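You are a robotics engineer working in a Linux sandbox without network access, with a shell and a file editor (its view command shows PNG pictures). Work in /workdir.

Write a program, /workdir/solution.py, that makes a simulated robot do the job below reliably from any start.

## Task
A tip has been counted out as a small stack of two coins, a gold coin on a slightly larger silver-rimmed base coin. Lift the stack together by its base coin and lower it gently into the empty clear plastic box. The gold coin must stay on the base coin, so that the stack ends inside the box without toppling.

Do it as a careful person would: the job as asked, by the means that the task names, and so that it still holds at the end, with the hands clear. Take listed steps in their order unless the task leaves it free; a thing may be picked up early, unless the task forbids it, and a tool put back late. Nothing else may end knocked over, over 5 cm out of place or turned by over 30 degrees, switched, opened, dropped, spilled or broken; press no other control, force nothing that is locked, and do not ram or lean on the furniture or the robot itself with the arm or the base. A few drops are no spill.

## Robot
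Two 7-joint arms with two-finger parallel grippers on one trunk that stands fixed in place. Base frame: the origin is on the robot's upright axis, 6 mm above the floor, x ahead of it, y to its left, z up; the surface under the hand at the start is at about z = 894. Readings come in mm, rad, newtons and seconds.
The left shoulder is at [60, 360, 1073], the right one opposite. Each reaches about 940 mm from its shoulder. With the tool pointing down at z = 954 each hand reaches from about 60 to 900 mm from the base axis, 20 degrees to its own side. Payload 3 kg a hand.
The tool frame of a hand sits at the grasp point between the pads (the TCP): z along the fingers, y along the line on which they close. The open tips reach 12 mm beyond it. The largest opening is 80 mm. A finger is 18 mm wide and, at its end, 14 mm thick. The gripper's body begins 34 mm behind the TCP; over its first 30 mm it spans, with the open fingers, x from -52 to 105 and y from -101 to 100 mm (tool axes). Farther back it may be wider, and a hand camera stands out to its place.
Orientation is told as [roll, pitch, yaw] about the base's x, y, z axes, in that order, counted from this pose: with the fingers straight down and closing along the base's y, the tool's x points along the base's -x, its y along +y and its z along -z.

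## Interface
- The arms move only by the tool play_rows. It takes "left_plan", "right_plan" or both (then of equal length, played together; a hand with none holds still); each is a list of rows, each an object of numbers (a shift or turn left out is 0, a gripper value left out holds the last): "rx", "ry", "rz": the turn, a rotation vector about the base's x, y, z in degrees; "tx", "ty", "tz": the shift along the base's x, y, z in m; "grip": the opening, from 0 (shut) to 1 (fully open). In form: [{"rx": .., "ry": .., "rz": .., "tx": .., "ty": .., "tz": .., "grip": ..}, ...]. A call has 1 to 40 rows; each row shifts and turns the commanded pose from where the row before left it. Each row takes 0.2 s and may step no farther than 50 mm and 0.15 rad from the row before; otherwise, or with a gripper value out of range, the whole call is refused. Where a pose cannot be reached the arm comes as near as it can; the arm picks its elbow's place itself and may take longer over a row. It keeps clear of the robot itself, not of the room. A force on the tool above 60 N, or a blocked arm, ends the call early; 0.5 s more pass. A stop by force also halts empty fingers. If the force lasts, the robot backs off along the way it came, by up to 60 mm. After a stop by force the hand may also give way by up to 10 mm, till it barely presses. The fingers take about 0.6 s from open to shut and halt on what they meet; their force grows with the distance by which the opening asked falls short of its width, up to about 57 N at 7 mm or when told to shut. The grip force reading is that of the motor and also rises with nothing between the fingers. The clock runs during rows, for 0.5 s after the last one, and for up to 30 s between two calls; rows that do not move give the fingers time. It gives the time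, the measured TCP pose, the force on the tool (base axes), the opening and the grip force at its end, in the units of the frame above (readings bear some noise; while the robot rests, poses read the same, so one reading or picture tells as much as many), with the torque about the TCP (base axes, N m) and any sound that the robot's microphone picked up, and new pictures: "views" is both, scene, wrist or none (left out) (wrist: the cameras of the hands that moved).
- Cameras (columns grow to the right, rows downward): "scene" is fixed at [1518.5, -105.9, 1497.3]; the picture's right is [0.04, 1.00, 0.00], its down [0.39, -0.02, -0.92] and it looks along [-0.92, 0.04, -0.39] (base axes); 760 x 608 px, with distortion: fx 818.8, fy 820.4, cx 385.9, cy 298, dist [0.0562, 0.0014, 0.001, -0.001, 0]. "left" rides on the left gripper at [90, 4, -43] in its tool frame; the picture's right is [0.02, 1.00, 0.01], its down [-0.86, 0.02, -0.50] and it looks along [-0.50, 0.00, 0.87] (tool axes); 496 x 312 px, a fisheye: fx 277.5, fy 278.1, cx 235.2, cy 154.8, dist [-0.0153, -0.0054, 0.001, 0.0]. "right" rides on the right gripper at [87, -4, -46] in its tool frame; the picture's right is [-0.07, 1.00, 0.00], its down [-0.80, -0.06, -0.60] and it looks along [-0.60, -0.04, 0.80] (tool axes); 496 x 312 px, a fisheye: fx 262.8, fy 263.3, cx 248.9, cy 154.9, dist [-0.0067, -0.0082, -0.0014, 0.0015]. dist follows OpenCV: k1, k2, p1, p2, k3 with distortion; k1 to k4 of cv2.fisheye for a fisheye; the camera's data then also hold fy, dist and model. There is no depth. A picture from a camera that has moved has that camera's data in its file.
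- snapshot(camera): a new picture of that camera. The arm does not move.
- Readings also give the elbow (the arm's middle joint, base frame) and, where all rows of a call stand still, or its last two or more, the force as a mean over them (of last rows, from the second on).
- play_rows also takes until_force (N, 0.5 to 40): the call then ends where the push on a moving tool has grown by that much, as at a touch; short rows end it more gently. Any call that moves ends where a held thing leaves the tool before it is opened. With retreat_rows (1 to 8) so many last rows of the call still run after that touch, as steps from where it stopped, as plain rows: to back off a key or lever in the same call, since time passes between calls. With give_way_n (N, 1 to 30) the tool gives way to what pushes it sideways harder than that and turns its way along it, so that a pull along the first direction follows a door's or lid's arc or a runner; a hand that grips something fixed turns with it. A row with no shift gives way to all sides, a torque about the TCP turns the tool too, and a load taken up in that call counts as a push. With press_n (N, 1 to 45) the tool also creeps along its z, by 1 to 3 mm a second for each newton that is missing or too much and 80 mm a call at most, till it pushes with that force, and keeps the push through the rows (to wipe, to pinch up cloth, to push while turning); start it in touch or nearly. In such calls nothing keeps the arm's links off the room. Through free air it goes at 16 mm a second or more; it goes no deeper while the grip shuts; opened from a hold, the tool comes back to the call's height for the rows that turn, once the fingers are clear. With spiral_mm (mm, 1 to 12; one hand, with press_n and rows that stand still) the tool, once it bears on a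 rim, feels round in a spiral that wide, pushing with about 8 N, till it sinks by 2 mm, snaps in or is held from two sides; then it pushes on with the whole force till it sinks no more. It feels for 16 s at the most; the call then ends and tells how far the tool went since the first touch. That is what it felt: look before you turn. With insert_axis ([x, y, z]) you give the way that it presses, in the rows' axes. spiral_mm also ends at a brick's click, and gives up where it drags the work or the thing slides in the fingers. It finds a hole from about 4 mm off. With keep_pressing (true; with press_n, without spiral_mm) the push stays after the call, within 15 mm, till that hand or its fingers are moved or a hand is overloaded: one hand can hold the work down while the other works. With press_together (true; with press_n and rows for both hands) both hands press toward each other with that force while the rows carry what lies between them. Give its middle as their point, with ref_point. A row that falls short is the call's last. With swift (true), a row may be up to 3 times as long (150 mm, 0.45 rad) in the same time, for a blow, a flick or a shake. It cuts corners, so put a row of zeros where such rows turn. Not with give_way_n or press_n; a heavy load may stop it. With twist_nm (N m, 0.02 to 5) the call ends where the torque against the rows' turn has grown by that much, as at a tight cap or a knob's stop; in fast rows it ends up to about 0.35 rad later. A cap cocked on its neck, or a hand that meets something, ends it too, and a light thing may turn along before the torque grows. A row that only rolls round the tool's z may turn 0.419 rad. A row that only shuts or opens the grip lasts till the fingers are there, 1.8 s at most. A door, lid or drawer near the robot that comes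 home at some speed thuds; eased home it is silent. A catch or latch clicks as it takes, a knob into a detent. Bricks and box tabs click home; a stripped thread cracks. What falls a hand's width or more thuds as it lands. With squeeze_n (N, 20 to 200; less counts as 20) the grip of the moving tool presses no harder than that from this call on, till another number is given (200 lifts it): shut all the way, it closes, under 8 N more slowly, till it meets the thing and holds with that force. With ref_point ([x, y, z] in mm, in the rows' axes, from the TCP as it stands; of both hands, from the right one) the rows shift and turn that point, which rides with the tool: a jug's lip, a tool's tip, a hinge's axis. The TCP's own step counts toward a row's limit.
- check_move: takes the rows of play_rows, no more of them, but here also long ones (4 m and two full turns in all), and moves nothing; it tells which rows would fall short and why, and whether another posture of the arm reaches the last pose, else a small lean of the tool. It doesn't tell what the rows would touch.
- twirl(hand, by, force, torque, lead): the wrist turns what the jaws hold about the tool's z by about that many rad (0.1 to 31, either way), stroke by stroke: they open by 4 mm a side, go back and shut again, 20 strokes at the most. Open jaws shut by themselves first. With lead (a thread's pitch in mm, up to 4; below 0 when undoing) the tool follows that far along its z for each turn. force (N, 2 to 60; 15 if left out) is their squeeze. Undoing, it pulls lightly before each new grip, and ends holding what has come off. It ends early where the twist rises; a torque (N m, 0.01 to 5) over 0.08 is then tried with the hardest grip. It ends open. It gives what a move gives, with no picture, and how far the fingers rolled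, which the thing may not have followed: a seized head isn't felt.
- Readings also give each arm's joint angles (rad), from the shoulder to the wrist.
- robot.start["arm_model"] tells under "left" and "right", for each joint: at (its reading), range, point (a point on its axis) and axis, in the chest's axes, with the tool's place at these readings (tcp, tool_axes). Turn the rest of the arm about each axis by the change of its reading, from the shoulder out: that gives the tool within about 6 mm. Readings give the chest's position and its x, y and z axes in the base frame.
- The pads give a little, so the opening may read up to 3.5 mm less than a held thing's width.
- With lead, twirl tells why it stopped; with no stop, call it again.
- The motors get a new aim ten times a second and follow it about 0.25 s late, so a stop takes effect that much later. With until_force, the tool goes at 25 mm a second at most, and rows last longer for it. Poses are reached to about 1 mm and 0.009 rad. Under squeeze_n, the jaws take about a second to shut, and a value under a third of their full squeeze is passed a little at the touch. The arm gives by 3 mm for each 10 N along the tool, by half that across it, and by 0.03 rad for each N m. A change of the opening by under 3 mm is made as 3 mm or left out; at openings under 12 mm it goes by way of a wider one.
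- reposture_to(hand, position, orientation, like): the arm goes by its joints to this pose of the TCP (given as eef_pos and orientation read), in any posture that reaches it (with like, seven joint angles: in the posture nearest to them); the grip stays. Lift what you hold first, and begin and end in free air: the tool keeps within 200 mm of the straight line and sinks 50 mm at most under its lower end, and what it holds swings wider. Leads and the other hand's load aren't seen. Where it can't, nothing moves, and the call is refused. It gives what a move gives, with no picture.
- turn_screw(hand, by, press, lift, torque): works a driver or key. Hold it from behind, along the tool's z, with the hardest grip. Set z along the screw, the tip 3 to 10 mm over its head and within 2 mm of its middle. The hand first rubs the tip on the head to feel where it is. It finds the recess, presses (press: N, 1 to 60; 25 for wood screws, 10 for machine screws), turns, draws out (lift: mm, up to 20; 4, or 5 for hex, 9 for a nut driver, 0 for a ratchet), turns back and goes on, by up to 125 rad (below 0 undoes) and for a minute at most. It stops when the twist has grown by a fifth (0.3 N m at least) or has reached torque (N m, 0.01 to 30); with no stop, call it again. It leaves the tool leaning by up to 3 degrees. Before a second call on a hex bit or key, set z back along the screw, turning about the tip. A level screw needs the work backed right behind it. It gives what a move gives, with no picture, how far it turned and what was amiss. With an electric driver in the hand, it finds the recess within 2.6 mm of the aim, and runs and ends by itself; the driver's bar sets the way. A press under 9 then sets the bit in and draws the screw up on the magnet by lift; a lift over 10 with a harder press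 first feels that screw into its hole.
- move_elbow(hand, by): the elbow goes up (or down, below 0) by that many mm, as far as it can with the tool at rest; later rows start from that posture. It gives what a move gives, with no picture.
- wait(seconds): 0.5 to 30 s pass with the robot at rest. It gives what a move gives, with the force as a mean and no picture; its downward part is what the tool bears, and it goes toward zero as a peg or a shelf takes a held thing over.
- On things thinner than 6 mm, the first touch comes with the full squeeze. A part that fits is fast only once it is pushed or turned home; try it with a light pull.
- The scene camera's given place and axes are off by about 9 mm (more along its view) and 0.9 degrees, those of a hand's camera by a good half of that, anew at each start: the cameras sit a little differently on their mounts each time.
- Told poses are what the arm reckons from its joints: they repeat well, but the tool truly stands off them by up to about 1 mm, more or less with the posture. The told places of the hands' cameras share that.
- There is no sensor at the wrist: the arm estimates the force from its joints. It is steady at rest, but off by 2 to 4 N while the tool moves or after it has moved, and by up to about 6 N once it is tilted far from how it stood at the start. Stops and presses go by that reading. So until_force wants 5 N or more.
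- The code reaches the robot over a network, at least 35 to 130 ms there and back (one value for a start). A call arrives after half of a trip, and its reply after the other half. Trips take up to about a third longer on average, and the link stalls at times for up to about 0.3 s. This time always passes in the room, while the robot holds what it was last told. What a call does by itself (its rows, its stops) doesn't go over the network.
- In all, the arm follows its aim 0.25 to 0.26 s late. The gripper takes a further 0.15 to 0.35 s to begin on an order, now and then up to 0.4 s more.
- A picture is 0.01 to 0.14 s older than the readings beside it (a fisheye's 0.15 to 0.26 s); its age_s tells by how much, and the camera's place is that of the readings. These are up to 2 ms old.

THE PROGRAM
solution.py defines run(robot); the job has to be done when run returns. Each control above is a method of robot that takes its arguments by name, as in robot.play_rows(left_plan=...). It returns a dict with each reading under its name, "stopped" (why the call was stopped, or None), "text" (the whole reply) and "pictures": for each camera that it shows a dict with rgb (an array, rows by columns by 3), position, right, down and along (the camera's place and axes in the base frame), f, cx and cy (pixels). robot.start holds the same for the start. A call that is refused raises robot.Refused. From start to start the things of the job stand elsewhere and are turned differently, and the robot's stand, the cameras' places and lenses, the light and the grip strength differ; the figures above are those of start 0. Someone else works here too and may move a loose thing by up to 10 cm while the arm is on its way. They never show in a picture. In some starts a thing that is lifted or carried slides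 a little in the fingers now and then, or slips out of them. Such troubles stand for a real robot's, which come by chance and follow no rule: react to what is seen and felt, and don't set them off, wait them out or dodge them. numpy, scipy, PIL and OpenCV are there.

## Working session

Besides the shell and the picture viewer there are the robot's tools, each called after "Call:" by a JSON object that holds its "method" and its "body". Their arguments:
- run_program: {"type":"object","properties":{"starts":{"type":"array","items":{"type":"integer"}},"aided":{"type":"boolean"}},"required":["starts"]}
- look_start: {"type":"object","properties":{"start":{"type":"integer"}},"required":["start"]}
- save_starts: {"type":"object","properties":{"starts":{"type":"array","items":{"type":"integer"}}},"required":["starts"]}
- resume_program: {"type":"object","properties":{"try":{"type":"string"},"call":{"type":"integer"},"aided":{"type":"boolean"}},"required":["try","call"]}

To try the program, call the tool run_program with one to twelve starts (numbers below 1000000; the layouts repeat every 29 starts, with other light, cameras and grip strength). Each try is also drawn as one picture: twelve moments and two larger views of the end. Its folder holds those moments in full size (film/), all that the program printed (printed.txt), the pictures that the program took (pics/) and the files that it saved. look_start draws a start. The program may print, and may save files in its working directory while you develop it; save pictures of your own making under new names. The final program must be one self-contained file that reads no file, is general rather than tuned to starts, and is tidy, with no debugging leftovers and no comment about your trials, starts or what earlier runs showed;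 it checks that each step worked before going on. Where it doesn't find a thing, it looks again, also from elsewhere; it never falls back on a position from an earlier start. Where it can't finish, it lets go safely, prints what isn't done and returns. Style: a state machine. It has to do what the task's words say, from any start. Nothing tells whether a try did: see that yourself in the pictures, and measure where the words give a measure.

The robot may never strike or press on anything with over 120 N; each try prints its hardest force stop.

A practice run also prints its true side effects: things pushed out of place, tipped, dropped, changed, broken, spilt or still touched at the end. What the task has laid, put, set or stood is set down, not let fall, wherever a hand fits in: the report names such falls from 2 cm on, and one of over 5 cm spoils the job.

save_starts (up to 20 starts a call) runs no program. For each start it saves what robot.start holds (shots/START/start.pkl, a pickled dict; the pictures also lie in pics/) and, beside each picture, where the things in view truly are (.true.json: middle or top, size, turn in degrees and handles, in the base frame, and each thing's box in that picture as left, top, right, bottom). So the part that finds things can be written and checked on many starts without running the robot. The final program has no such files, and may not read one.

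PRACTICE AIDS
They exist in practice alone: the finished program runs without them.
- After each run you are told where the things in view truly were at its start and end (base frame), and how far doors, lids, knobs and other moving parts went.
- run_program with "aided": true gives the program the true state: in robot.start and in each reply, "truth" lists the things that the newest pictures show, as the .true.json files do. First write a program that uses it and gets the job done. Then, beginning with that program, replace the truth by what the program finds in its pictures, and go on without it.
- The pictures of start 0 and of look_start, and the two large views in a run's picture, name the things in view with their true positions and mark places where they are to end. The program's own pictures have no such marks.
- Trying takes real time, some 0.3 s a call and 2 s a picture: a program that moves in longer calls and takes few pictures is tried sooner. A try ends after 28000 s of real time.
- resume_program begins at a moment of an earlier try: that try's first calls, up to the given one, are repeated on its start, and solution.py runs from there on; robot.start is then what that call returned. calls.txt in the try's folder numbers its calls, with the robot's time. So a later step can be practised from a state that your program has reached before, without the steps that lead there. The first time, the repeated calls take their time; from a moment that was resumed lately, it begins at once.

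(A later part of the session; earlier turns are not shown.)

Call:
{"method": "run_program", "body": {"starts": [170,171,172,173,174,175,176,177,178,179,180,181]}}

```text
start 170: the program ran to its end; ended at 79 s after 30 calls; force stops 0; side effects: none; picture: runs/055_start170/film.png
truly, at the start (base frame, mm): two euro coin middle [668.0, 30.0, 905.0], turned -97.0 degrees; note box middle [672.0, -259.0, 942.0], turned 6.0 degrees; fifty cent coin middle [668.0, 30.0, 908.0], turned -97.0 degrees; receipt pad middle [668.0, 30.0, 901.0], turned -97.0 degrees; pay out key middle [832.0, 37.0, 932.0], slid to -0.0 (shut 0.0, open 2.0); ok key middle [826.0, -14.0, 932.0], slid to -0.0 (shut 0.0, open 2.0); plus five key middle [870.0, 33.0, 932.0], slid to -0.0 (shut 0.0, open 2.0); plus ten key middle [864.0, -19.0, 932.0], slid to -0.0 (shut 0.0, open 2.0); player card middle [830.0, -118.0, 946.0], turned -97.0 degrees; card terminal middle [897.0, 4.0, 926.0], turned -97.0 degrees
truly, at the end (base frame, mm): two euro coin middle [673.0, -262.0, 902.0], turned -97.0 degrees; note box middle [672.0, -259.0, 942.0], turned 6.0 degrees; fifty cent coin middle [673.0, -256.0, 905.0], turned -97.0 degrees; comma key middle [769.0, -259.0, 918.0], slid to -0.0 (shut 0.0, open 2.0); equals key middle [765.0, -287.0, 918.0], slid to -0.0 (shut 0.0, open 2.0); zero key middle [772.0, -231.0, 918.0], slid to -0.0 (shut 0.0, open 2.0); plus key middle [762.0, -315.0, 918.0], slid to -0.0 (shut 0.0, open 2.0); two key middle [794.0, -262.0, 918.0], slid to -0.0 (shut 0.0, open 2.0); three key middle [791.0, -290.0, 918.0], slid to -0.0 (shut 0.0, open 2.0); one key middle [798.0, -234.0, 918.0], slid to -0.0 (shut 0.0, open 2.0); minus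 key middle [788.0, -318.0, 918.0], slid to -0.0 (shut 0.0, open 2.0); five key middle [820.0, -265.0, 918.0], slid to -0.0 (shut 0.0, open 2.0); six key middle [817.0, -293.0, 918.0], slid to -0.0 (shut 0.0, open 2.0); four key middle [823.0, -237.0, 918.0], slid to -0.0 (shut 0.0, open 2.0); times key middle [814.0, -321.0, 918.0], slid to -0.0 (shut 0.0, open 2.0); calculator middle [828.0, -280.0, 907.0], turned -97.0 degrees
truly, parts that move: pay out key slides from 0 (shut) to 2 (open) mm: -0 at the start, -0 to -0 on the way, -0 at the end; ok key slides from 0 (shut) to 2 (open) mm: -0 at the start, -0 to -0 on the way, -0 at the end; plus five key slides from 0 (shut) to 2 (open) mm: -0 at the start, -0 to -0 on the way, -0 at the end; plus ten key slides from 0 (shut) to 2 (open) mm: -0 at the start, -0 to -0 on the way, -0 at the end; zero key slides from 0 (shut) to 2 (open) mm: -0 at the start, -0 to -0 on the way, -0 at the end; one key slides from 0 (shut) to 2 (open) mm: -0 at the start, -0 to -0 on the way, -0 at the end; equals key slides from 0 (shut) to 2 (open) mm: -0 at the start, -0 to -0 on the way, -0 at the end; comma key slides from 0 (shut) to 2 (open) mm: -0 at the start, -0 to -0 on the way, -0 at the end
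Done: the coins lie stacked in the box.

start 171: the program ran to its end; ended at 80 s after 30 calls; force stops 0; side effects: none; picture: runs/055_start171/film.png
truly, at the start (base frame, mm): two euro coin middle [628.0, 58.0, 898.0], turned -94.0 degrees; note box middle [644.0, -97.0, 935.0], turned -76.0 degrees; fifty cent coin middle [628.0, 58.0, 901.0], turned -94.0 degrees; receipt pad middle [628.0, 58.0, 894.0], turned -94.0 degrees; equals key middle [737.0, -256.0, 911.0], slid to -0.0 (shut 0.0, open 2.0); plus key middle [735.0, -283.0, 911.0], slid to -0.0 (shut 0.0, open 2.0); comma key middle [740.0, -228.0, 911.0], slid to -0.0 (shut 0.0, open 2.0); zero key middle [742.0, -200.0, 911.0], slid to -0.0 (shut 0.0, open 2.0)
truly, at the end (base frame, mm): two euro coin middle [645.0, -97.0, 895.0], turned -95.0 degrees; note box middle [645.0, -97.0, 935.0], turned -76.0 degrees; fifty cent coin middle [645.0, -97.0, 898.0], turned -95.0 degrees; player card middle [779.0, -102.0, 939.0], turned -90.0 degrees; player card middle [815.0, -102.0, 939.0], turned -90.0 degrees; zero key middle [742.0, -200.0, 911.0], slid to -0.0 (shut 0.0, open 2.0); comma key middle [740.0, -228.0, 911.0], slid to -0.0 (shut 0.0, open 2.0); one key middle [768.0, -202.0, 911.0], slid to -0.0 (shut 0.0, open 2.0); ok key middle [788.0, 19.0, 925.0], slid to -0.0 (shut 0.0, open 2.0); player card middle [851.0, -101.0, 939.0], turned -90.0 degrees; receipt pad middle [629.0, 58.0, 894.0], turned -94.0 degrees; two key middle [765.0, -230.0, 911.0], slid to -0.0 (shut 0.0, open 2.0); four key middle [794.0, -204.0, 911.0], slid to -0.0 (shut 0.0, open 2.0); equals key middle [737.0, -256.0, 911.0], slid to -0.0 (shut 0.0, open 2.0); five key middle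 [791.0, -232.0, 911.0], slid to -0.0 (shut 0.0, open 2.0); three key middle [763.0, -258.0, 911.0], slid to -0.0 (shut 0.0, open 2.0)
truly, parts that move: equals key slides from 0 (shut) to 2 (open) mm: -0 at the start, -0 to -0 on the way, -0 at the end; plus key slides from 0 (shut) to 2 (open) mm: -0 at the start, -0 to -0 on the way, -0 at the end; comma key slides from 0 (shut) to 2 (open) mm: -0 at the start, -0 to -0 on the way, -0 at the end; zero key slides from 0 (shut) to 2 (open) mm: -0 at the start, -0 to -0 on the way, -0 at the end; ok key slides from 0 (shut) to 2 (open) mm: -0 at the start, -0 to -0 on the way, -0 at the end; pay out key slides from 0 (shut) to 2 (open) mm: -0 at the start, -0 to -0 on the way, -0 at the end; plus ten key slides from 0 (shut) to 2 (open) mm: -0 at the start, -0 to -0 on the way, -0 at the end; plus five key slides from 0 (shut) to 2 (open) mm: -0 at the start, -0 to -0 on the way, -0 at the end
Done: the coins lie stacked in the box.

start 172: the program ran to its end; ended at 112 s after 41 calls; force stops 0; side effects: none; picture: runs/055_start172/film.png
truly, at the start (base frame, mm): two euro coin middle [684.0, 74.0, 898.0], turned -90.0 degrees; note box middle [684.0, -172.0, 935.0], turned 128.0 degrees; plus key middle [811.0, -252.0, 911.0], slid to -0.0 (shut 0.0, open 2.0); equals key middle [807.0, -225.0, 911.0], slid to -0.0 (shut 0.0, open 2.0); ten euro banknote middle [849.0, -325.0, 896.0], its own corners [[786.0, -360.0, 895.0], [913.0, -357.0, 895.0], [911.0, -290.0, 895.0], [785.0, -293.0, 895.0]], 100% lying open; minus key middle [836.0, -249.0, 911.0], slid to -0.0 (shut 0.0, open 2.0); comma key middle [804.0, -197.0, 911.0], slid to -0.0 (shut 0.0, open 2.0); three key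 middle [833.0, -221.0, 911.0], slid to -0.0 (shut 0.0, open 2.0); zero key middle [800.0, -169.0, 911.0], slid to -0.0 (shut 0.0, open 2.0); two key middle [829.0, -194.0, 911.0], slid to -0.0 (shut 0.0, open 2.0); times key middle [862.0, -246.0, 911.0], slid to -0.0 (shut 0.0, open 2.0); six key middle [859.0, -218.0, 911.0], slid to -0.0 (shut 0.0, open 2.0)
truly, at the end (base frame, mm): two euro coin middle [684.0, -171.0, 895.0], turned -90.0 degrees; note box middle [684.0, -172.0, 935.0], turned 128.0 degrees; fifty cent coin middle [683.0, -179.0, 898.0], turned -90.0 degrees; player card middle [807.0, -85.0, 939.0], turned -83.0 degrees; zero key middle [800.0, -169.0, 911.0], slid to -0.0 (shut 0.0, open 2.0); comma key middle [804.0, -197.0, 911.0], slid to -0.0 (shut 0.0, open 2.0); equals key middle [807.0, -225.0, 911.0], slid to -0.0 (shut 0.0, open 2.0); one key middle [826.0, -166.0, 911.0], slid to -0.0 (shut 0.0, open 2.0); two key middle [829.0, -194.0, 911.0], slid to -0.0 (shut 0.0, open 2.0); plus key middle [811.0, -252.0, 911.0], slid to -0.0 (shut 0.0, open 2.0); player card middle [843.0, -81.0, 939.0], turned -83.0 degrees; three key middle [833.0, -221.0, 911.0], slid to -0.0 (shut 0.0, open 2.0); four key middle [852.0, -163.0, 911.0], slid to -0.0 (shut 0.0, open 2.0); minus key middle [836.0, -249.0, 911.0], slid to -0.0 (shut 0.0, open 2.0); five key middle [855.0, -190.0, 911.0], slid to -0.0 (shut 0.0, open 2.0); six key middle [859.0, -218.0, 911.0], slid to -0.0 (shut 0.0, open 2.0)
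truly, parts that move: plus key slides from 0 (shut) to 2 (open) mm: -0 at the start, -0 to -0 on the way, -0 at the end; equals key slides from 0 (shut) to 2 (open) mm: -0 at the start, -0 to -0 on the way, -0 at the end; minus key slides from 0 (shut) to 2 (open) mm: -0 at the start, -0 to -0 on the way, -0 at the end; comma key slides from 0 (shut) to 2 (open) mm: -0 at the start, -0 to -0 on the way, -0 at the end; three key slides from 0 (shut) to 2 (open) mm: -0 at the start, -0 to -0 on the way, -0 at the end; zero key slides from 0 (shut) to 2 (open) mm: -0 at the start, -0 to -0 on the way, -0 at the end; two key slides from 0 (shut) to 2 (open) mm: -0 at the start, -0 to -0 on the way, -0 at the end; times key slides from 0 (shut) to 2 (open) mm: -0 at the start, -0 to -0 on the way, -0 at the end
Done: the coins lie stacked in the box.

start 173: the program ran to its end; ended at 75 s after 30 calls; force stops 0; side effects: none; picture: runs/055_start173/film.png
truly, at the start (base frame, mm): two euro coin middle [697.0, 22.0, 911.0], turned -96.0 degrees; note box middle [586.0, -118.0, 948.0], turned -19.0 degrees; fifty cent coin middle [697.0, 22.0, 914.0], turned -96.0 degrees; receipt pad middle [697.0, 22.0, 907.0], turned -96.0 degrees; pay out key middle [861.0, 29.0, 938.0], slid to -0.0 (shut 0.0, open 2.0); ok key middle [855.0, -22.0, 938.0], slid to -0.0 (shut 0.0, open 2.0); plus key middle [791.0, -323.0, 924.0], slid to -0.0 (shut 0.0, open 2.0); equals key middle [795.0, -295.0, 924.0], slid to -0.0 (shut 0.0, open 2.0); plus five key middle [898.0, 25.0, 938.0], slid to -0.0 (shut 0.0, open 2.0); player card middle [791.0, -149.0, 952.0], turned -83.0 degrees; comma key middle [798.0, -268.0, 924.0], slid to -0.0 (shut 0.0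, open 2.0)
truly, at the end (base frame, mm): two euro coin middle [588.0, -117.0, 908.0], turned -97.0 degrees; note box middle [586.0, -118.0, 948.0], turned -19.0 degrees; fifty cent coin middle [588.0, -117.0, 911.0], turned -97.0 degrees; player card middle [791.0, -149.0, 952.0], turned -83.0 degrees; receipt pad middle [698.0, 19.0, 907.0], turned -97.0 degrees; player card middle [826.0, -144.0, 952.0], turned -83.0 degrees; zero key middle [801.0, -240.0, 924.0], slid to -0.0 (shut 0.0, open 2.0); player card middle [862.0, -140.0, 952.0], turned -83.0 degrees; comma key middle [798.0, -268.0, 924.0], slid to -0.0 (shut 0.0, open 2.0); one key middle [827.0, -243.0, 924.0], slid to -0.0 (shut 0.0, open 2.0); equals key middle [795.0, -295.0, 924.0], slid to -0.0 (shut 0.0, open 2.0); ok key middle [855.0, -22.0, 938.0], slid to -0.0 (shut 0.0, open 2.0); card rack middle [860.0, -140.0, 917.0], turned -83.0 degrees; two key middle [824.0, -270.0, 924.0], slid to -0.0 (shut 0.0, open 2.0); plus key middle [791.0, -323.0, 924.0], slid to -0.0 (shut 0.0, open 2.0); four key middle [853.0, -246.0, 924.0], slid to -0.0 (shut 0.0, open 2.0)
truly, parts that move: pay out key slides from 0 (shut) to 2 (open) mm: -0 at the start, -0 to -0 on the way, -0 at the end; ok key slides from 0 (shut) to 2 (open) mm: -0 at the start, -0 to -0 on the way, -0 at the end; plus key slides from 0 (shut) to 2 (open) mm: -0 at the start, -0 to -0 on the way, -0 at the end; equals key slides from 0 (shut) to 2 (open) mm: -0 at the start, -0 to -0 on the way, -0 at the end; plus five key slides from 0 (shut) to 2 (open) mm: -0 at the start, -0 to -0 on the way, -0 at the end; comma key slides from 0 (shut) to 2 (open) mm: -0 at the start, -0 to -0 on the way, -0 at the end; plus ten key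 slides from 0 (shut) to 2 (open) mm: -0 at the start, -0 to -0 on the way, -0 at the end; zero key slides from 0 (shut) to 2 (open) mm: -0 at the start, -0 to -0 on the way, -0 at the end
Done: the coins lie stacked in the box.

start 174: the program ran to its end; ended at 86 s after 31 calls; force stops 0; side effects: none; picture: runs/055_start174/film.png
truly, at the start (base frame, mm): two euro coin middle [656.0, 89.0, 901.0], turned -93.0 degrees; note box middle [583.0, -182.0, 938.0], turned -24.0 degrees; fifty cent coin middle [656.0, 89.0, 903.0], turned -93.0 degrees; plus key middle [782.0, -231.0, 913.0], slid to -0.0 (shut 0.0, open 2.0); receipt pad middle [656.0, 89.0, 897.0], turned -93.0 degrees; equals key middle [784.0, -203.0, 913.0], slid to -0.0 (shut 0.0, open 2.0); ten euro banknote middle [799.0, -318.0, 899.0], its own corners [[735.0, -350.0, 898.0], [862.0, -353.0, 898.0], [864.0, -287.0, 898.0], [737.0, -283.0, 898.0]], 100% lying open; minus key middle [808.0, -232.0, 913.0], slid to -0.0 (shut 0.0, open 2.0); comma key middle [786.0, -175.0, 913.0], slid to -0.0 (shut 0.0, open 2.0); three key middle [810.0, -204.0, 913.0], slid to -0.0 (shut 0.0, open 2.0)
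truly, at the end (base frame, mm): two euro coin middle [584.0, -183.0, 898.0], turned -93.0 degrees; note box middle [584.0, -182.0, 938.0], turned -24.0 degrees; fifty cent coin middle [584.0, -183.0, 900.0], turned -93.0 degrees; equals key middle [784.0, -203.0, 913.0], slid to -0.0 (shut 0.0, open 2.0); comma key middle [786.0, -175.0, 913.0], slid to -0.0 (shut 0.0, open 2.0); plus key middle [782.0, -231.0, 913.0], slid to -0.0 (shut 0.0, open 2.0); zero key middle [788.0, -147.0, 913.0], slid to -0.0 (shut 0.0, open 2.0); player card middle [793.0, -61.0, 942.0], turned -93.0 degrees; three key middle [810.0, -204.0, 913.0], slid to -0.0 (shut 0.0, open 2.0); two key middle [812.0, -177.0, 913.0], slid to -0.0 (shut 0.0, open 2.0); minus key middle [808.0, -232.0, 913.0], slid to -0.0 (shut 0.0, open 2.0); one key middle [814.0, -149.0, 913.0], slid to -0.0 (shut 0.0, open 2.0); player card middle [829.0, -62.0, 942.0], turned -93.0 degrees; six key middle [836.0, -206.0, 913.0], slid to -0.0 (shut 0.0, open 2.0); five key middle [838.0, -178.0, 913.0], slid to -0.0 (shut 0.0, open 2.0); times key middle [834.0, -234.0, 913.0], slid to -0.0 (shut 0.0, open 2.0)
truly, parts that move: plus key slides from 0 (shut) to 2 (open) mm: -0 at the start, -0 to -0 on the way, -0 at the end; equals key slides from 0 (shut) to 2 (open) mm: -0 at the start, -0 to -0 on the way, -0 at the end; minus key slides from 0 (shut) to 2 (open) mm: -0 at the start, -0 to -0 on the way, -0 at the end; comma key slides from 0 (shut) to 2 (open) mm: -0 at the start, -0 to -0 on the way, -0 at the end; three key slides from 0 (shut) to 2 (open) mm: -0 at the start, -0 to -0 on the way, -0 at the end; ok key slides from 0 (shut) to 2 (open) mm: -0 at the start, -0 to -0 on the way, -0 at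 the end; pay out key slides from 0 (shut) to 2 (open) mm: -0 at the start, -0 to -0 on the way, -0 at the end; plus ten key slides from 0 (shut) to 2 (open) mm: -0 at the start, -0 to -0 on the way, -0 at the end
Done: the coins lie stacked in the box.

start 175: the program ran to its end; ended at 84 s after 32 calls; force stops 0; side effects: none; picture: runs/055_start175/film.png
truly, at the start (base frame, mm): two euro coin middle [650.0, 128.0, 908.0], turned -83.0 degrees; note box middle [645.0, -56.0, 945.0], turned 114.0 degrees; fifty cent coin middle [650.0, 128.0, 910.0], turned -83.0 degrees; receipt pad middle [650.0, 128.0, 904.0], turned -83.0 degrees; pay out key middle [808.0, 173.0, 934.0], slid to -0.0 (shut 0.0, open 2.0); ok key middle [814.0, 121.0, 934.0], slid to -0.0 (shut 0.0, open 2.0); plus five key middle [846.0, 177.0, 934.0], slid to -0.0 (shut 0.0, open 2.0); plus key middle [798.0, -170.0, 920.0], slid to -0.0 (shut 0.0, open 2.0); player card middle [784.0, 0.0, 949.0], turned -83.0 degrees; equals key middle [798.0, -142.0, 920.0], slid to -0.0 (shut 0.0, open 2.0); plus ten key middle [852.0, 125.0, 934.0], slid to -0.0 (shut 0.0, open 2.0)
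truly, at the end (base frame, mm): two euro coin middle [626.0, -144.0, 905.0], turned -96.0 degrees; note box middle [625.0, -145.0, 945.0], turned 114.0 degrees; fifty cent coin middle [626.0, -144.0, 907.0], turned -85.0 degrees; player card middle [784.0, 0.0, 949.0], turned -83.0 degrees; comma key middle [798.0, -114.0, 920.0], slid to -0.0 (shut 0.0, open 2.0); equals key middle [798.0, -142.0, 920.0], slid to -0.0 (shut 0.0, open 2.0); zero key middle [799.0, -86.0, 920.0], slid to -0.0 (shut 0.0, open 2.0); plus key middle [798.0, -170.0, 920.0], slid to -0.0 (shut 0.0, open 2.0); two key middle [824.0, -114.0, 920.0], slid to -0.0 (shut 0.0, open 2.0); three key middle [824.0, -142.0, 920.0], slid to -0.0 (shut 0.0, open 2.0); one key middle [825.0, -86.0, 920.0], slid to -0.0 (shut 0.0, open 2.0); minus key middle [824.0, -170.0, 920.0], slid to -0.0 (shut 0.0, open 2.0); player card middle [820.0, 4.0, 949.0], turned -83.0 degrees; five key middle [850.0, -114.0, 920.0], slid to -0.0 (shut 0.0, open 2.0); four key middle [851.0, -86.0, 920.0], slid to -0.0 (shut 0.0, open 2.0); times key middle [850.0, -170.0, 920.0], slid to -0.0 (shut 0.0, open 2.0)
truly, parts that move: pay out key slides from 0 (shut) to 2 (open) mm: -0 at the start, -0 to -0 on the way, -0 at the end; ok key slides from 0 (shut) to 2 (open) mm: -0 at the start, -0 to -0 on the way, -0 at the end; plus five key slides from 0 (shut) to 2 (open) mm: -0 at the start, -0 to -0 on the way, -0 at the end; plus key slides from 0 (shut) to 2 (open) mm: -0 at the start, -0 to -0 on the way, -0 at the end; equals key slides from 0 (shut) to 2 (open) mm: -0 at the start, -0 to -0 on the way, -0 at the end; plus ten key slides from 0 (shut) to 2 (open) mm: -0 at the start, -0 to -0 on the way, -0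 at the end; zero key slides from 0 (shut) to 2 (open) mm: -0 at the start, -0 to -0 on the way, -0 at the end; one key slides from 0 (shut) to 2 (open) mm: -0 at the start, -0 to -0 on the way, -0 at the end
Done: the coins lie stacked in the box.

start 176: the program ran to its end; ended at 75 s after 31 calls; force stops 0; side effects: none; picture: runs/055_start176/film.png
truly, at the start (base frame, mm): two euro coin middle [678.0, 116.0, 915.0], turned -83.0 degrees; note box middle [589.0, -98.0, 951.0], turned 57.0 degrees; fifty cent coin middle [678.0, 116.0, 917.0], turned -83.0 degrees; receipt pad middle [678.0, 116.0, 910.0], turned -83.0 degrees
truly, at the end (base frame, mm): two euro coin middle [635.0, -23.0, 912.0], turned -87.0 degrees; note box middle [633.0, -23.0, 951.0], turned 57.0 degrees; fifty cent coin middle [635.0, -23.0, 914.0], turned -90.0 degrees; receipt pad middle [678.0, 115.0, 910.0], turned -83.0 degrees; player card middle [878.0, -8.0, 955.0], turned -84.0 degrees; zero key middle [840.0, -114.0, 927.0], slid to -0.0 (shut 0.0, open 2.0); ok key middle [842.0, 110.0, 941.0], slid to -0.0 (shut 0.0, open 2.0); comma key middle [844.0, -141.0, 927.0], slid to -0.0 (shut 0.0, open 2.0); one key middle [866.0, -111.0, 927.0], slid to -0.0 (shut 0.0, open 2.0); equals key middle [847.0, -169.0, 927.0], slid to -0.0 (shut 0.0, open 2.0); player card middle [914.0, -4.0, 955.0], turned -84.0 degrees; two key middle [869.0, -138.0, 927.0], slid to -0.0 (shut 0.0, open 2.0); pay out key middle [836.0, 162.0, 941.0], slid to -0.0 (shut 0.0, open 2.0); four key middle [892.0, -107.0, 927.0], slid to -0.0 (shut 0.0, open 2.0); plus ten key middle [880.0, 115.0, 941.0], slid to -0.0 (shut 0.0, open 2.0); plus key middle [850.0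, -197.0, 927.0], slid to -0.0 (shut 0.0, open 2.0)
truly, parts that move: ok key slides from 0 (shut) to 2 (open) mm: -0 at the start, -0 to -0 on the way, -0 at the end; pay out key slides from 0 (shut) to 2 (open) mm: -0 at the start, -0 to -0 on the way, -0 at the end; plus ten key slides from 0 (shut) to 2 (open) mm: -0 at the start, -0 to -0 on the way, -0 at the end; plus five key slides from 0 (shut) to 2 (open) mm: -0 at the start, -0 to -0 on the way, -0 at the end; zero key slides from 0 (shut) to 2 (open) mm: -0 at the start, -0 to -0 on the way, -0 at the end; one key slides from 0 (shut) to 2 (open) mm: -0 at the start, -0 to -0 on the way, -0 at the end; comma key slides from 0 (shut) to 2 (open) mm: -0 at the start, -0 to -0 on the way, -0 at the end; equals key slides from 0 (shut) to 2 (open) mm: -0 at the start, -0 to -0 on the way, -0 at the end
Done: the coins lie stacked in the box.

start 177: the program ran to its end; ended at 100 s after 37 calls; force stops 0; side effects: none; picture: runs/055_start177/film.png
truly, at the start (base frame, mm): two euro coin middle [639.0, 101.0, 901.0], turned -85.0 degrees; note box middle [541.0, -61.0, 938.0], turned 29.0 degrees; fifty cent coin middle [639.0, 101.0, 903.0], turned -85.0 degrees; receipt pad middle [639.0, 101.0, 897.0], turned -85.0 degrees
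truly, at the end (base frame, mm): two euro coin middle [540.0, -62.0, 898.0], turned -85.0 degrees; note box middle [541.0, -61.0, 938.0], turned 29.0 degrees; fifty cent coin middle [540.0, -62.0, 900.0], turned -85.0 degrees; receipt pad middle [639.0, 101.0, 897.0], turned -85.0 degrees; zero key middle [784.0, -112.0, 913.0], slid to -0.0 (shut 0.0, open 2.0); comma key middle [783.0, -140.0, 913.0], slid to -0.0 (shut 0.0, open 2.0); player card middle [820.0, -11.0, 941.0], turned -85.0 degrees; equals key middle [781.0, -168.0, 913.0], slid to -0.0 (shut 0.0, open 2.0); plus key middle [780.0, -196.0, 913.0], slid to -0.0 (shut 0.0, open 2.0); one key middle [810.0, -113.0, 913.0], slid to -0.0 (shut 0.0, open 2.0); two key middle [809.0, -141.0, 913.0], slid to -0.0 (shut 0.0, open 2.0); three key middle [807.0, -169.0, 913.0], slid to -0.0 (shut 0.0, open 2.0); ok key middle [803.0, 90.0, 927.0], slid to -0.0 (shut 0.0, open 2.0); minus key middle [806.0, -197.0, 913.0], slid to -0.0 (shut 0.0, open 2.0); four key middle [836.0, -115.0, 913.0], slid to -0.0 (shut 0.0, open 2.0); player card middle [856.0, -8.0, 941.0], turned -85.0 degrees
truly, parts that move: pay out key slides from 0 (shut) to 2 (open) mm: -0 at the start, -0 to -0 on the way, -0 at the end; ok key slides from 0 (shut) to 2 (open) mm: -0 at the start, -0 to -0 on the way, -0 at the end; plus five key slides from 0 (shut) to 2 (open) mm: -0 at the start, -0 to -0 on the way, -0 at the end; plus ten key slides from 0 (shut) to 2 (open) mm: -0 at the start, -0 to -0 on the way, -0 at the end; zero key slides from 0 (shut) to 2 (open) mm: -0 at the start, -0 to -0 on the way, -0 at the end; one key slides from 0 (shut) to 2 (open) mm: -0 at the start, -0 to -0 on the way, -0 at the end; comma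 key slides from 0 (shut) to 2 (open) mm: -0 at the start, -0 to -0 on the way, -0 at the end; two key slides from 0 (shut) to 2 (open) mm: -0 at the start, -0 to -0 on the way, -0 at the end
Done: the coins lie stacked in the box.

start 178: the program ran to its end; ended at 180 s after 68 calls; force stops 0; side effects: none; picture: runs/055_start178/film.png
truly, at the start (base frame, mm): two euro coin middle [674.0, 13.0, 912.0], turned -95.0 degrees; note box middle [548.0, -162.0, 948.0], turned 179.0 degrees; fifty cent coin middle [674.0, 13.0, 914.0], turned -95.0 degrees; receipt pad middle [674.0, 13.0, 907.0], turned -95.0 degrees; pay out key middle [838.0, 25.0, 938.0], slid to -0.0 (shut 0.0, open 2.0); ok key middle [834.0, -26.0, 938.0], slid to -0.0 (shut 0.0, open 2.0); plus five key middle [876.0, 22.0, 938.0], slid to -0.0 (shut 0.0, open 2.0); plus ten key middle [872.0, -30.0, 938.0], slid to -0.0 (shut 0.0, open 2.0); player card middle [807.0, -141.0, 952.0], turned -95.0 degrees; player card middle [843.0, -144.0, 952.0], turned -95.0 degrees; card terminal middle [904.0, -6.0, 932.0], turned -95.0 degrees; equals key middle [787.0, -288.0, 924.0], slid to -0.0 (shut 0.0, open 2.0); plus key middle [784.0, -315.0, 924.0], slid to -0.0 (shut 0.0, open 2.0); comma key middle [790.0, -260.0, 924.0], slid to -0.0 (shut 0.0, open 2.0); zero key middle [792.0, -232.0, 924.0], slid to -0.0 (shut 0.0, open 2.0); player card middle [879.0, -147.0, 952.0], turned -95.0 degrees
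truly, at the end (base frame, mm): two euro coin middle [555.0, -260.0, 909.0], turned -105.0 degrees; note box middle [555.0, -260.0, 948.0], turned 180.0 degrees; fifty cent coin middle [556.0, -261.0, 911.0], turned -105.0 degrees; equals key middle [787.0, -288.0, 924.0], slid to -0.0 (shut 0.0, open 2.0); comma key middle [790.0, -260.0, 924.0], slid to -0.0 (shut 0.0, open 2.0); plus key middle [784.0, -315.0, 924.0], slid to -0.0 (shut 0.0, open 2.0); zero key middle [792.0, -232.0, 924.0], slid to -0.0 (shut 0.0, open 2.0); player card middle [807.0, -141.0, 952.0], turned -95.0 degrees; three key middle [813.0, -290.0, 924.0], slid to -0.0 (shut 0.0, open 2.0); two key middle [815.0, -262.0, 924.0], slid to -0.0 (shut 0.0, open 2.0); minus key middle [810.0, -318.0, 924.0], slid to -0.0 (shut 0.0, open 2.0); one key middle [818.0, -234.0, 924.0], slid to -0.0 (shut 0.0, open 2.0); six key middle [839.0, -292.0, 924.0], slid to -0.0 (shut 0.0, open 2.0); five key middle [841.0, -264.0, 924.0], slid to -0.0 (shut 0.0, open 2.0); times key middle [836.0, -320.0, 924.0], slid to -0.0 (shut 0.0, open 2.0); four key middle [844.0, -237.0, 924.0], slid to -0.0 (shut 0.0, open 2.0)
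truly, parts that move: pay out key slides from 0 (shut) to 2 (open) mm: -0 at the start, -0 to -0 on the way, -0 at the end; ok key slides from 0 (shut) to 2 (open) mm: -0 at the start, -0 to -0 on the way, -0 at the end; plus five key slides from 0 (shut) to 2 (open) mm: -0 at the start, -0 to -0 on the way, -0 at the end; plus ten key slides from 0 (shut) to 2 (open) mm: -0 at the start, -0 to -0 on the way, -0 at the end; equals key slides from 0 (shut) to 2 (open) mm: -0 at the start, -0 to -0 on the way, -0 at the end; plus key slides from 0 (shut) to 2 (open) mm: -0 at the start, -0 to -0 on the way, -0 at the end; comma key slides from 0 (shut) to 2 (open) mm: -0 at the start, -0 to -0 on the way, -0 at the end; zero key slides from 0 (shut) to 2 (open) mm: -0 at the start, -0 to -0 on the way, -0 at the end
Done: the coins lie stacked in the box.

start 179: the program ran to its end; ended at 84 s after 31 calls; force stops 0; side effects: none; picture: runs/055_start179/film.png
truly, at the start (base frame, mm): two euro coin middle [669.0, 120.0, 911.0], turned -86.0 degrees; note box middle [662.0, -38.0, 948.0], turned 3.0 degrees; fifty cent coin middle [669.0, 120.0, 914.0], turned -86.0 degrees; receipt pad middle [669.0, 120.0, 907.0], turned -86.0 degrees; pay out key middle [829.0, 156.0, 938.0], slid to -0.0 (shut 0.0, open 2.0); ok key middle [832.0, 104.0, 938.0], slid to -0.0 (shut 0.0, open 2.0); plus five key middle [867.0, 159.0, 938.0], slid to -0.0 (shut 0.0, open 2.0); plus ten key middle [870.0, 107.0, 938.0], slid to -0.0 (shut 0.0, open 2.0); plus key middle [782.0, -183.0, 924.0], slid to -0.0 (shut 0.0, open 2.0); equals key middle [780.0, -155.0, 924.0], slid to -0.0 (shut 0.0, open 2.0); comma key middle [778.0, -127.0, 924.0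], slid to -0.0 (shut 0.0, open 2.0); card terminal middle [899.0, 135.0, 932.0], turned -86.0 degrees; minus key middle [808.0, -181.0, 924.0], slid to -0.0 (shut 0.0, open 2.0); player card middle [823.0, -12.0, 952.0], turned -86.0 degrees; three key middle [806.0, -153.0, 924.0], slid to -0.0 (shut 0.0, open 2.0); zero key middle [776.0, -99.0, 924.0], slid to -0.0 (shut 0.0, open 2.0)
truly, at the end (base frame, mm): two euro coin middle [663.0, -38.0, 908.0], turned -86.0 degrees; note box middle [662.0, -38.0, 948.0], turned 3.0 degrees; fifty cent coin middle [663.0, -38.0, 911.0], turned -86.0 degrees; player card middle [823.0, -12.0, 952.0], turned -86.0 degrees; zero key middle [776.0, -99.0, 924.0], slid to -0.0 (shut 0.0, open 2.0); comma key middle [778.0, -127.0, 924.0], slid to -0.0 (shut 0.0, open 2.0); one key middle [802.0, -97.0, 924.0], slid to -0.0 (shut 0.0, open 2.0); equals key middle [780.0, -155.0, 924.0], slid to -0.0 (shut 0.0, open 2.0); two key middle [804.0, -125.0, 924.0], slid to -0.0 (shut 0.0, open 2.0); player card middle [859.0, -10.0, 952.0], turned -86.0 degrees; four key middle [828.0, -95.0, 924.0], slid to -0.0 (shut 0.0, open 2.0); receipt pad middle [668.0, 119.0, 907.0], turned -86.0 degrees; three key middle [806.0, -153.0, 924.0], slid to -0.0 (shut 0.0, open 2.0); plus key middle [782.0, -183.0, 924.0], slid to -0.0 (shut 0.0, open 2.0); five key middle [830.0, -123.0, 924.0], slid to -0.0 (shut 0.0, open 2.0); seven key middle [854.0, -94.0, 924.0], slid to -0.0 (shut 0.0, open 2.0)
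truly, parts that move: pay out key slides from 0 (shut) to 2 (open) mm: -0 at the start, -0 to -0 on the way, -0 at the end; ok key slides from 0 (shut) to 2 (open) mm: -0 at the start, -0 to -0 on the way, -0 at the end; plus five key slides from 0 (shut) to 2 (open) mm: -0 at the start, -0 to -0 on the way, -0 at the end; plus ten key slides from 0 (shut) to 2 (open) mm: -0 at the start, -0 to -0 on the way, -0 at the end; plus key slides from 0 (shut) to 2 (open) mm: -0 at the start, -0 to -0 on the way, -0 at the end; equals key slides from 0 (shut) to 2 (open) mm: -0 at the start, -0 to -0 on the way, -0 at the end; comma key slides from 0 (shut) to 2 (open) mm: -0 at the start, -0 to -0 on the way, -0 at the end; minus key slides from 0 (shut) to 2 (open) mm: -0 at the start, -0 to -0 on the way, -0 at the end
Done: the coins lie stacked in the box.

start 180: the program ran to its end; ended at 76 s after 30 calls; force stops 0; side effects: none; picture: runs/055_start180/film.png
truly, at the start (base frame, mm): two euro coin middle [640.0, 45.0, 912.0], turned -92.0 degrees; note box middle [585.0, -131.0, 949.0], turned -160.0 degrees; fifty cent coin middle [640.0, 45.0, 915.0], turned -92.0 degrees; receipt pad middle [640.0, 45.0, 908.0], turned -92.0 degrees; pay out key middle [802.0, 66.0, 939.0], slid to -0.0 (shut 0.0, open 2.0); ok key middle [801.0, 14.0, 939.0], slid to -0.0 (shut 0.0, open 2.0); plus five key middle [840.0, 65.0, 939.0], slid to -0.0 (shut 0.0, open 2.0); plus key middle [771.0, -273.0, 925.0], slid to -0.0 (shut 0.0, open 2.0); equals key middle [774.0, -245.0, 925.0], slid to -0.0 (shut 0.0, open 2.0); plus ten key middle [839.0, 13.0, 939.0], slid to -0.0 (shut 0.0, open 2.0); comma key middle [777.0, -218.0, 925.0],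 slid to -0.0 (shut 0.0, open 2.0); minus key middle [797.0, -276.0, 925.0], slid to -0.0 (shut 0.0, open 2.0); three key middle [800.0, -248.0, 925.0], slid to -0.0 (shut 0.0, open 2.0); zero key middle [780.0, -190.0, 925.0], slid to -0.0 (shut 0.0, open 2.0); two key middle [803.0, -220.0, 925.0], slid to -0.0 (shut 0.0, open 2.0); ten euro banknote middle [793.0, -359.0, 910.0], its own corners [[729.0, -392.0, 909.0], [856.0, -392.0, 909.0], [857.0, -325.0, 909.0], [730.0, -325.0, 909.0]], 100% lying open
truly, at the end (base frame, mm): two euro coin middle [585.0, -132.0, 909.0], turned -92.0 degrees; note box middle [585.0, -131.0, 949.0], turned -160.0 degrees; fifty cent coin middle [584.0, -132.0, 912.0], turned -92.0 degrees; player card middle [788.0, -107.0, 953.0], turned -94.0 degrees; zero key middle [780.0, -190.0, 925.0], slid to -0.0 (shut 0.0, open 2.0); receipt pad middle [640.0, 46.0, 908.0], turned -92.0 degrees; comma key middle [777.0, -218.0, 925.0], slid to -0.0 (shut 0.0, open 2.0); player card middle [824.0, -109.0, 953.0], turned -94.0 degrees; equals key middle [774.0, -245.0, 925.0], slid to -0.0 (shut 0.0, open 2.0); one key middle [805.0, -192.0, 925.0], slid to -0.0 (shut 0.0, open 2.0); plus key middle [771.0, -273.0, 925.0], slid to -0.0 (shut 0.0, open 2.0); two key middle [803.0, -220.0, 925.0], slid to -0.0 (shut 0.0, open 2.0); three key middle [800.0, -248.0, 925.0], slid to -0.0 (shut 0.0, open 2.0); ok key middle [801.0, 14.0, 939.0], slid to -0.0 (shut 0.0, open 2.0); four key middle [831.0, -195.0, 925.0], slid to -0.0 (shut 0.0, open 2.0); player card middle [860.0, -112.0, 953.0], turned -94.0 degrees
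truly, parts that move: pay out key slides from 0 (shut) to 2 (open) mm: -0 at the start, -0 to -0 on the way, -0 at the end; ok key slides from 0 (shut) to 2 (open) mm: -0 at the start, -0 to -0 on the way, -0 at the end; plus five key slides from 0 (shut) to 2 (open) mm: -0 at the start, -0 to -0 on the way, -0 at the end; plus key slides from 0 (shut) to 2 (open) mm: -0 at the start, -0 to -0 on the way, -0 at the end; equals key slides from 0 (shut) to 2 (open) mm: -0 at the start, -0 to -0 on the way, -0 at the end; plus ten key slides from 0 (shut) to 2 (open) mm: -0 at the start, -0 to -0 on the way, -0 at the end; comma key slides from 0 (shut) to 2 (open) mm: -0 at the start, -0 to -0 on the way, -0 at the end; minus key slides from 0 (shut) to 2 (open) mm: -0 at the start, -0 to -0 on the way, -0 at the end
Done: the coins lie stacked in the box.

start 181: the program ran to its end; ended at 102 s after 39 calls; force stops 0; side effects: none; picture: runs/055_start181/film.png
truly, at the start (base frame, mm): two euro coin middle [628.0, 135.0, 910.0], turned -87.0 degrees; note box middle [675.0, 9.0, 947.0], turned 101.0 degrees; fifty cent coin middle [628.0, 135.0, 912.0], turned -87.0 degrees; pay out key middle [788.0, 171.0, 936.0], slid to -0.0 (shut 0.0, open 2.0); receipt pad middle [628.0, 135.0, 906.0], turned -87.0 degrees; ok key middle [791.0, 119.0, 936.0], slid to -0.0 (shut 0.0, open 2.0); plus five key middle [826.0, 173.0, 936.0], slid to -0.0 (shut 0.0, open 2.0); plus ten key middle [829.0, 121.0, 936.0], slid to -0.0 (shut 0.0, open 2.0); plus key middle [780.0, -188.0, 922.0], slid to -0.0 (shut 0.0, open 2.0); equals key middle [778.0, -160.0, 922.0], slid to -0.0 (shut 0.0, open 2.0); comma key middle [777.0, -132.0, 922.0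], slid to -0.0 (shut 0.0, open 2.0); zero key middle [775.0, -104.0, 922.0], slid to -0.0 (shut 0.0, open 2.0); minus key middle [806.0, -187.0, 922.0], slid to -0.0 (shut 0.0, open 2.0); three key middle [804.0, -159.0, 922.0], slid to -0.0 (shut 0.0, open 2.0); two key middle [803.0, -131.0, 922.0], slid to -0.0 (shut 0.0, open 2.0); card terminal middle [857.0, 149.0, 931.0], turned -87.0 degrees
truly, at the end (base frame, mm): two euro coin middle [623.0, -54.0, 907.0], turned -86.0 degrees; note box middle [623.0, -56.0, 947.0], turned 102.0 degrees; fifty cent coin middle [622.0, -55.0, 909.0], turned -87.0 degrees; player card middle [781.0, 2.0, 951.0], turned -87.0 degrees; zero key middle [775.0, -104.0, 922.0], slid to -0.0 (shut 0.0, open 2.0); comma key middle [777.0, -132.0, 922.0], slid to -0.0 (shut 0.0, open 2.0); player card middle [817.0, 4.0, 951.0], turned -87.0 degrees; one key middle [801.0, -103.0, 922.0], slid to -0.0 (shut 0.0, open 2.0); equals key middle [778.0, -160.0, 922.0], slid to -0.0 (shut 0.0, open 2.0); two key middle [803.0, -131.0, 922.0], slid to -0.0 (shut 0.0, open 2.0); plus key middle [780.0, -188.0, 922.0], slid to -0.0 (shut 0.0, open 2.0); receipt pad middle [628.0, 136.0, 906.0], turned -87.0 degrees; three key middle [804.0, -159.0, 922.0], slid to -0.0 (shut 0.0, open 2.0); four key middle [827.0, -101.0, 922.0], slid to -0.0 (shut 0.0, open 2.0); player card middle [853.0, 6.0, 951.0], turned -87.0 degrees; five key middle [829.0, -129.0, 922.0], slid to -0.0 (shut 0.0, open 2.0)
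truly, parts that move: pay out key slides from 0 (shut) to 2 (open) mm: -0 at the start, -0 to -0 on the way, -0 at the end; ok key slides from 0 (shut) to 2 (open) mm: -0 at the start, -0 to -0 on the way, -0 at the end; plus five key slides from 0 (shut) to 2 (open) mm: -0 at the start, -0 to -0 on the way, -0 at the end; plus ten key slides from 0 (shut) to 2 (open) mm: -0 at the start, -0 to -0 on the way, -0 at the end; plus key slides from 0 (shut) to 2 (open) mm: -0 at the start, -0 to -0 on the way, -0 at the end; equals key slides from 0 (shut) to 2 (open) mm: -0 at the start, -0 to -0 on the way, -0 at the end; comma key slides from 0 (shut) to 2 (open) mm: -0 at the start, -0 to -0 on the way, -0 at the end; zero key slides from 0 (shut) to 2 (open) mm: -0 at the start, -0 to -0 on the way, -0 at the end
Done: the coins lie stacked in the box.
```

```bash
cd /workdir && cmp sol.py solution.py && echo same && wc -l solution.py && ls runs | tail -15 && cat runs/055_start178/printed.txt
```

```text
same
1274 solution.py
052_start161
053_start160
054_start161
055_start170
055_start171
055_start172
055_start173
055_start174
055_start175
055_start176
055_start177
055_start178
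055_start179
055_start180
055_start181
Done: the coins lie stacked in the box.
```

View /workdir/runs/055_start178/film.png

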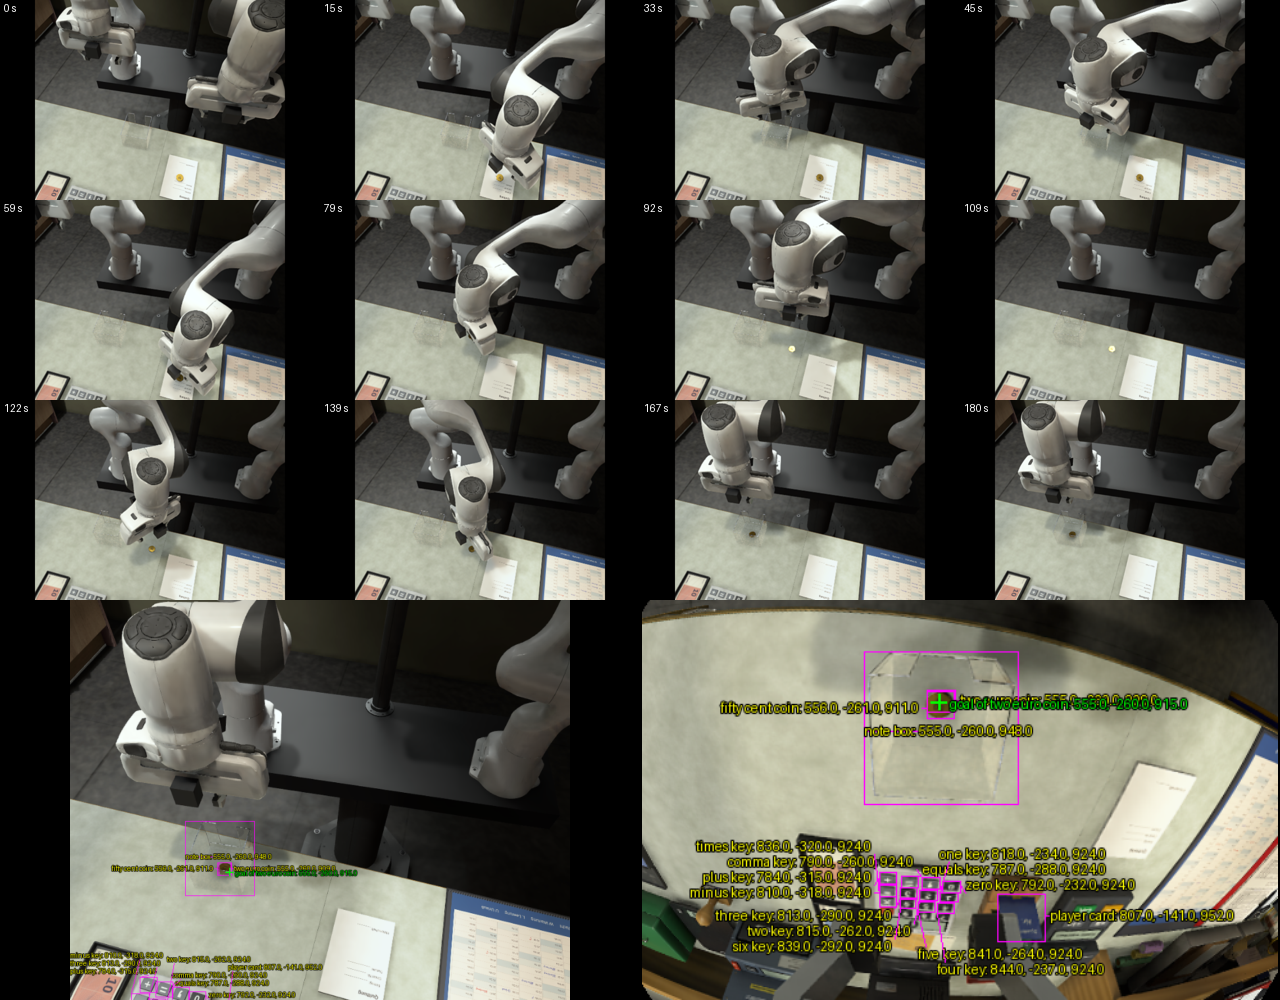

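```bash
cd /workdir && cut -c1-220 runs/055_start178/calls.txt | sed -n 20,50p; ls runs/055_start178
```

```text
20 59.2 s play_rows
21 60.2 s play_rows
22 62.8 s play_rows
23 63.8 s play_rows
24 67.6 s play_rows
25 69.5 s play_rows
26 71.0 s play_rows
27 72.9 s play_rows
28 74.7 s play_rows
29 76.5 s play_rows
30 78.6 s play_rows
31 86.4 s play_rows
32 88.3 s play_rows
33 91.7 s play_rows
34 94.0 s play_rows
35 97.2 s play_rows
36 99.2 s play_rows
37 102.3 s play_rows
38 104.5 s play_rows
39 109.1 s play_rows
40 112.7 s play_rows
41 114.9 s play_rows
42 118.1 s play_rows
43 121.5 s play_rows
44 124.6 s play_rows
45 127.7 s play_rows
46 131.0 s play_rows
47 133.2 s play_rows
48 134.6 s play_rows
49 135.6 s play_rows
50 139.2 s play_rows
calls.txt
film
film.png
pics
printed.txt
solution.py
```

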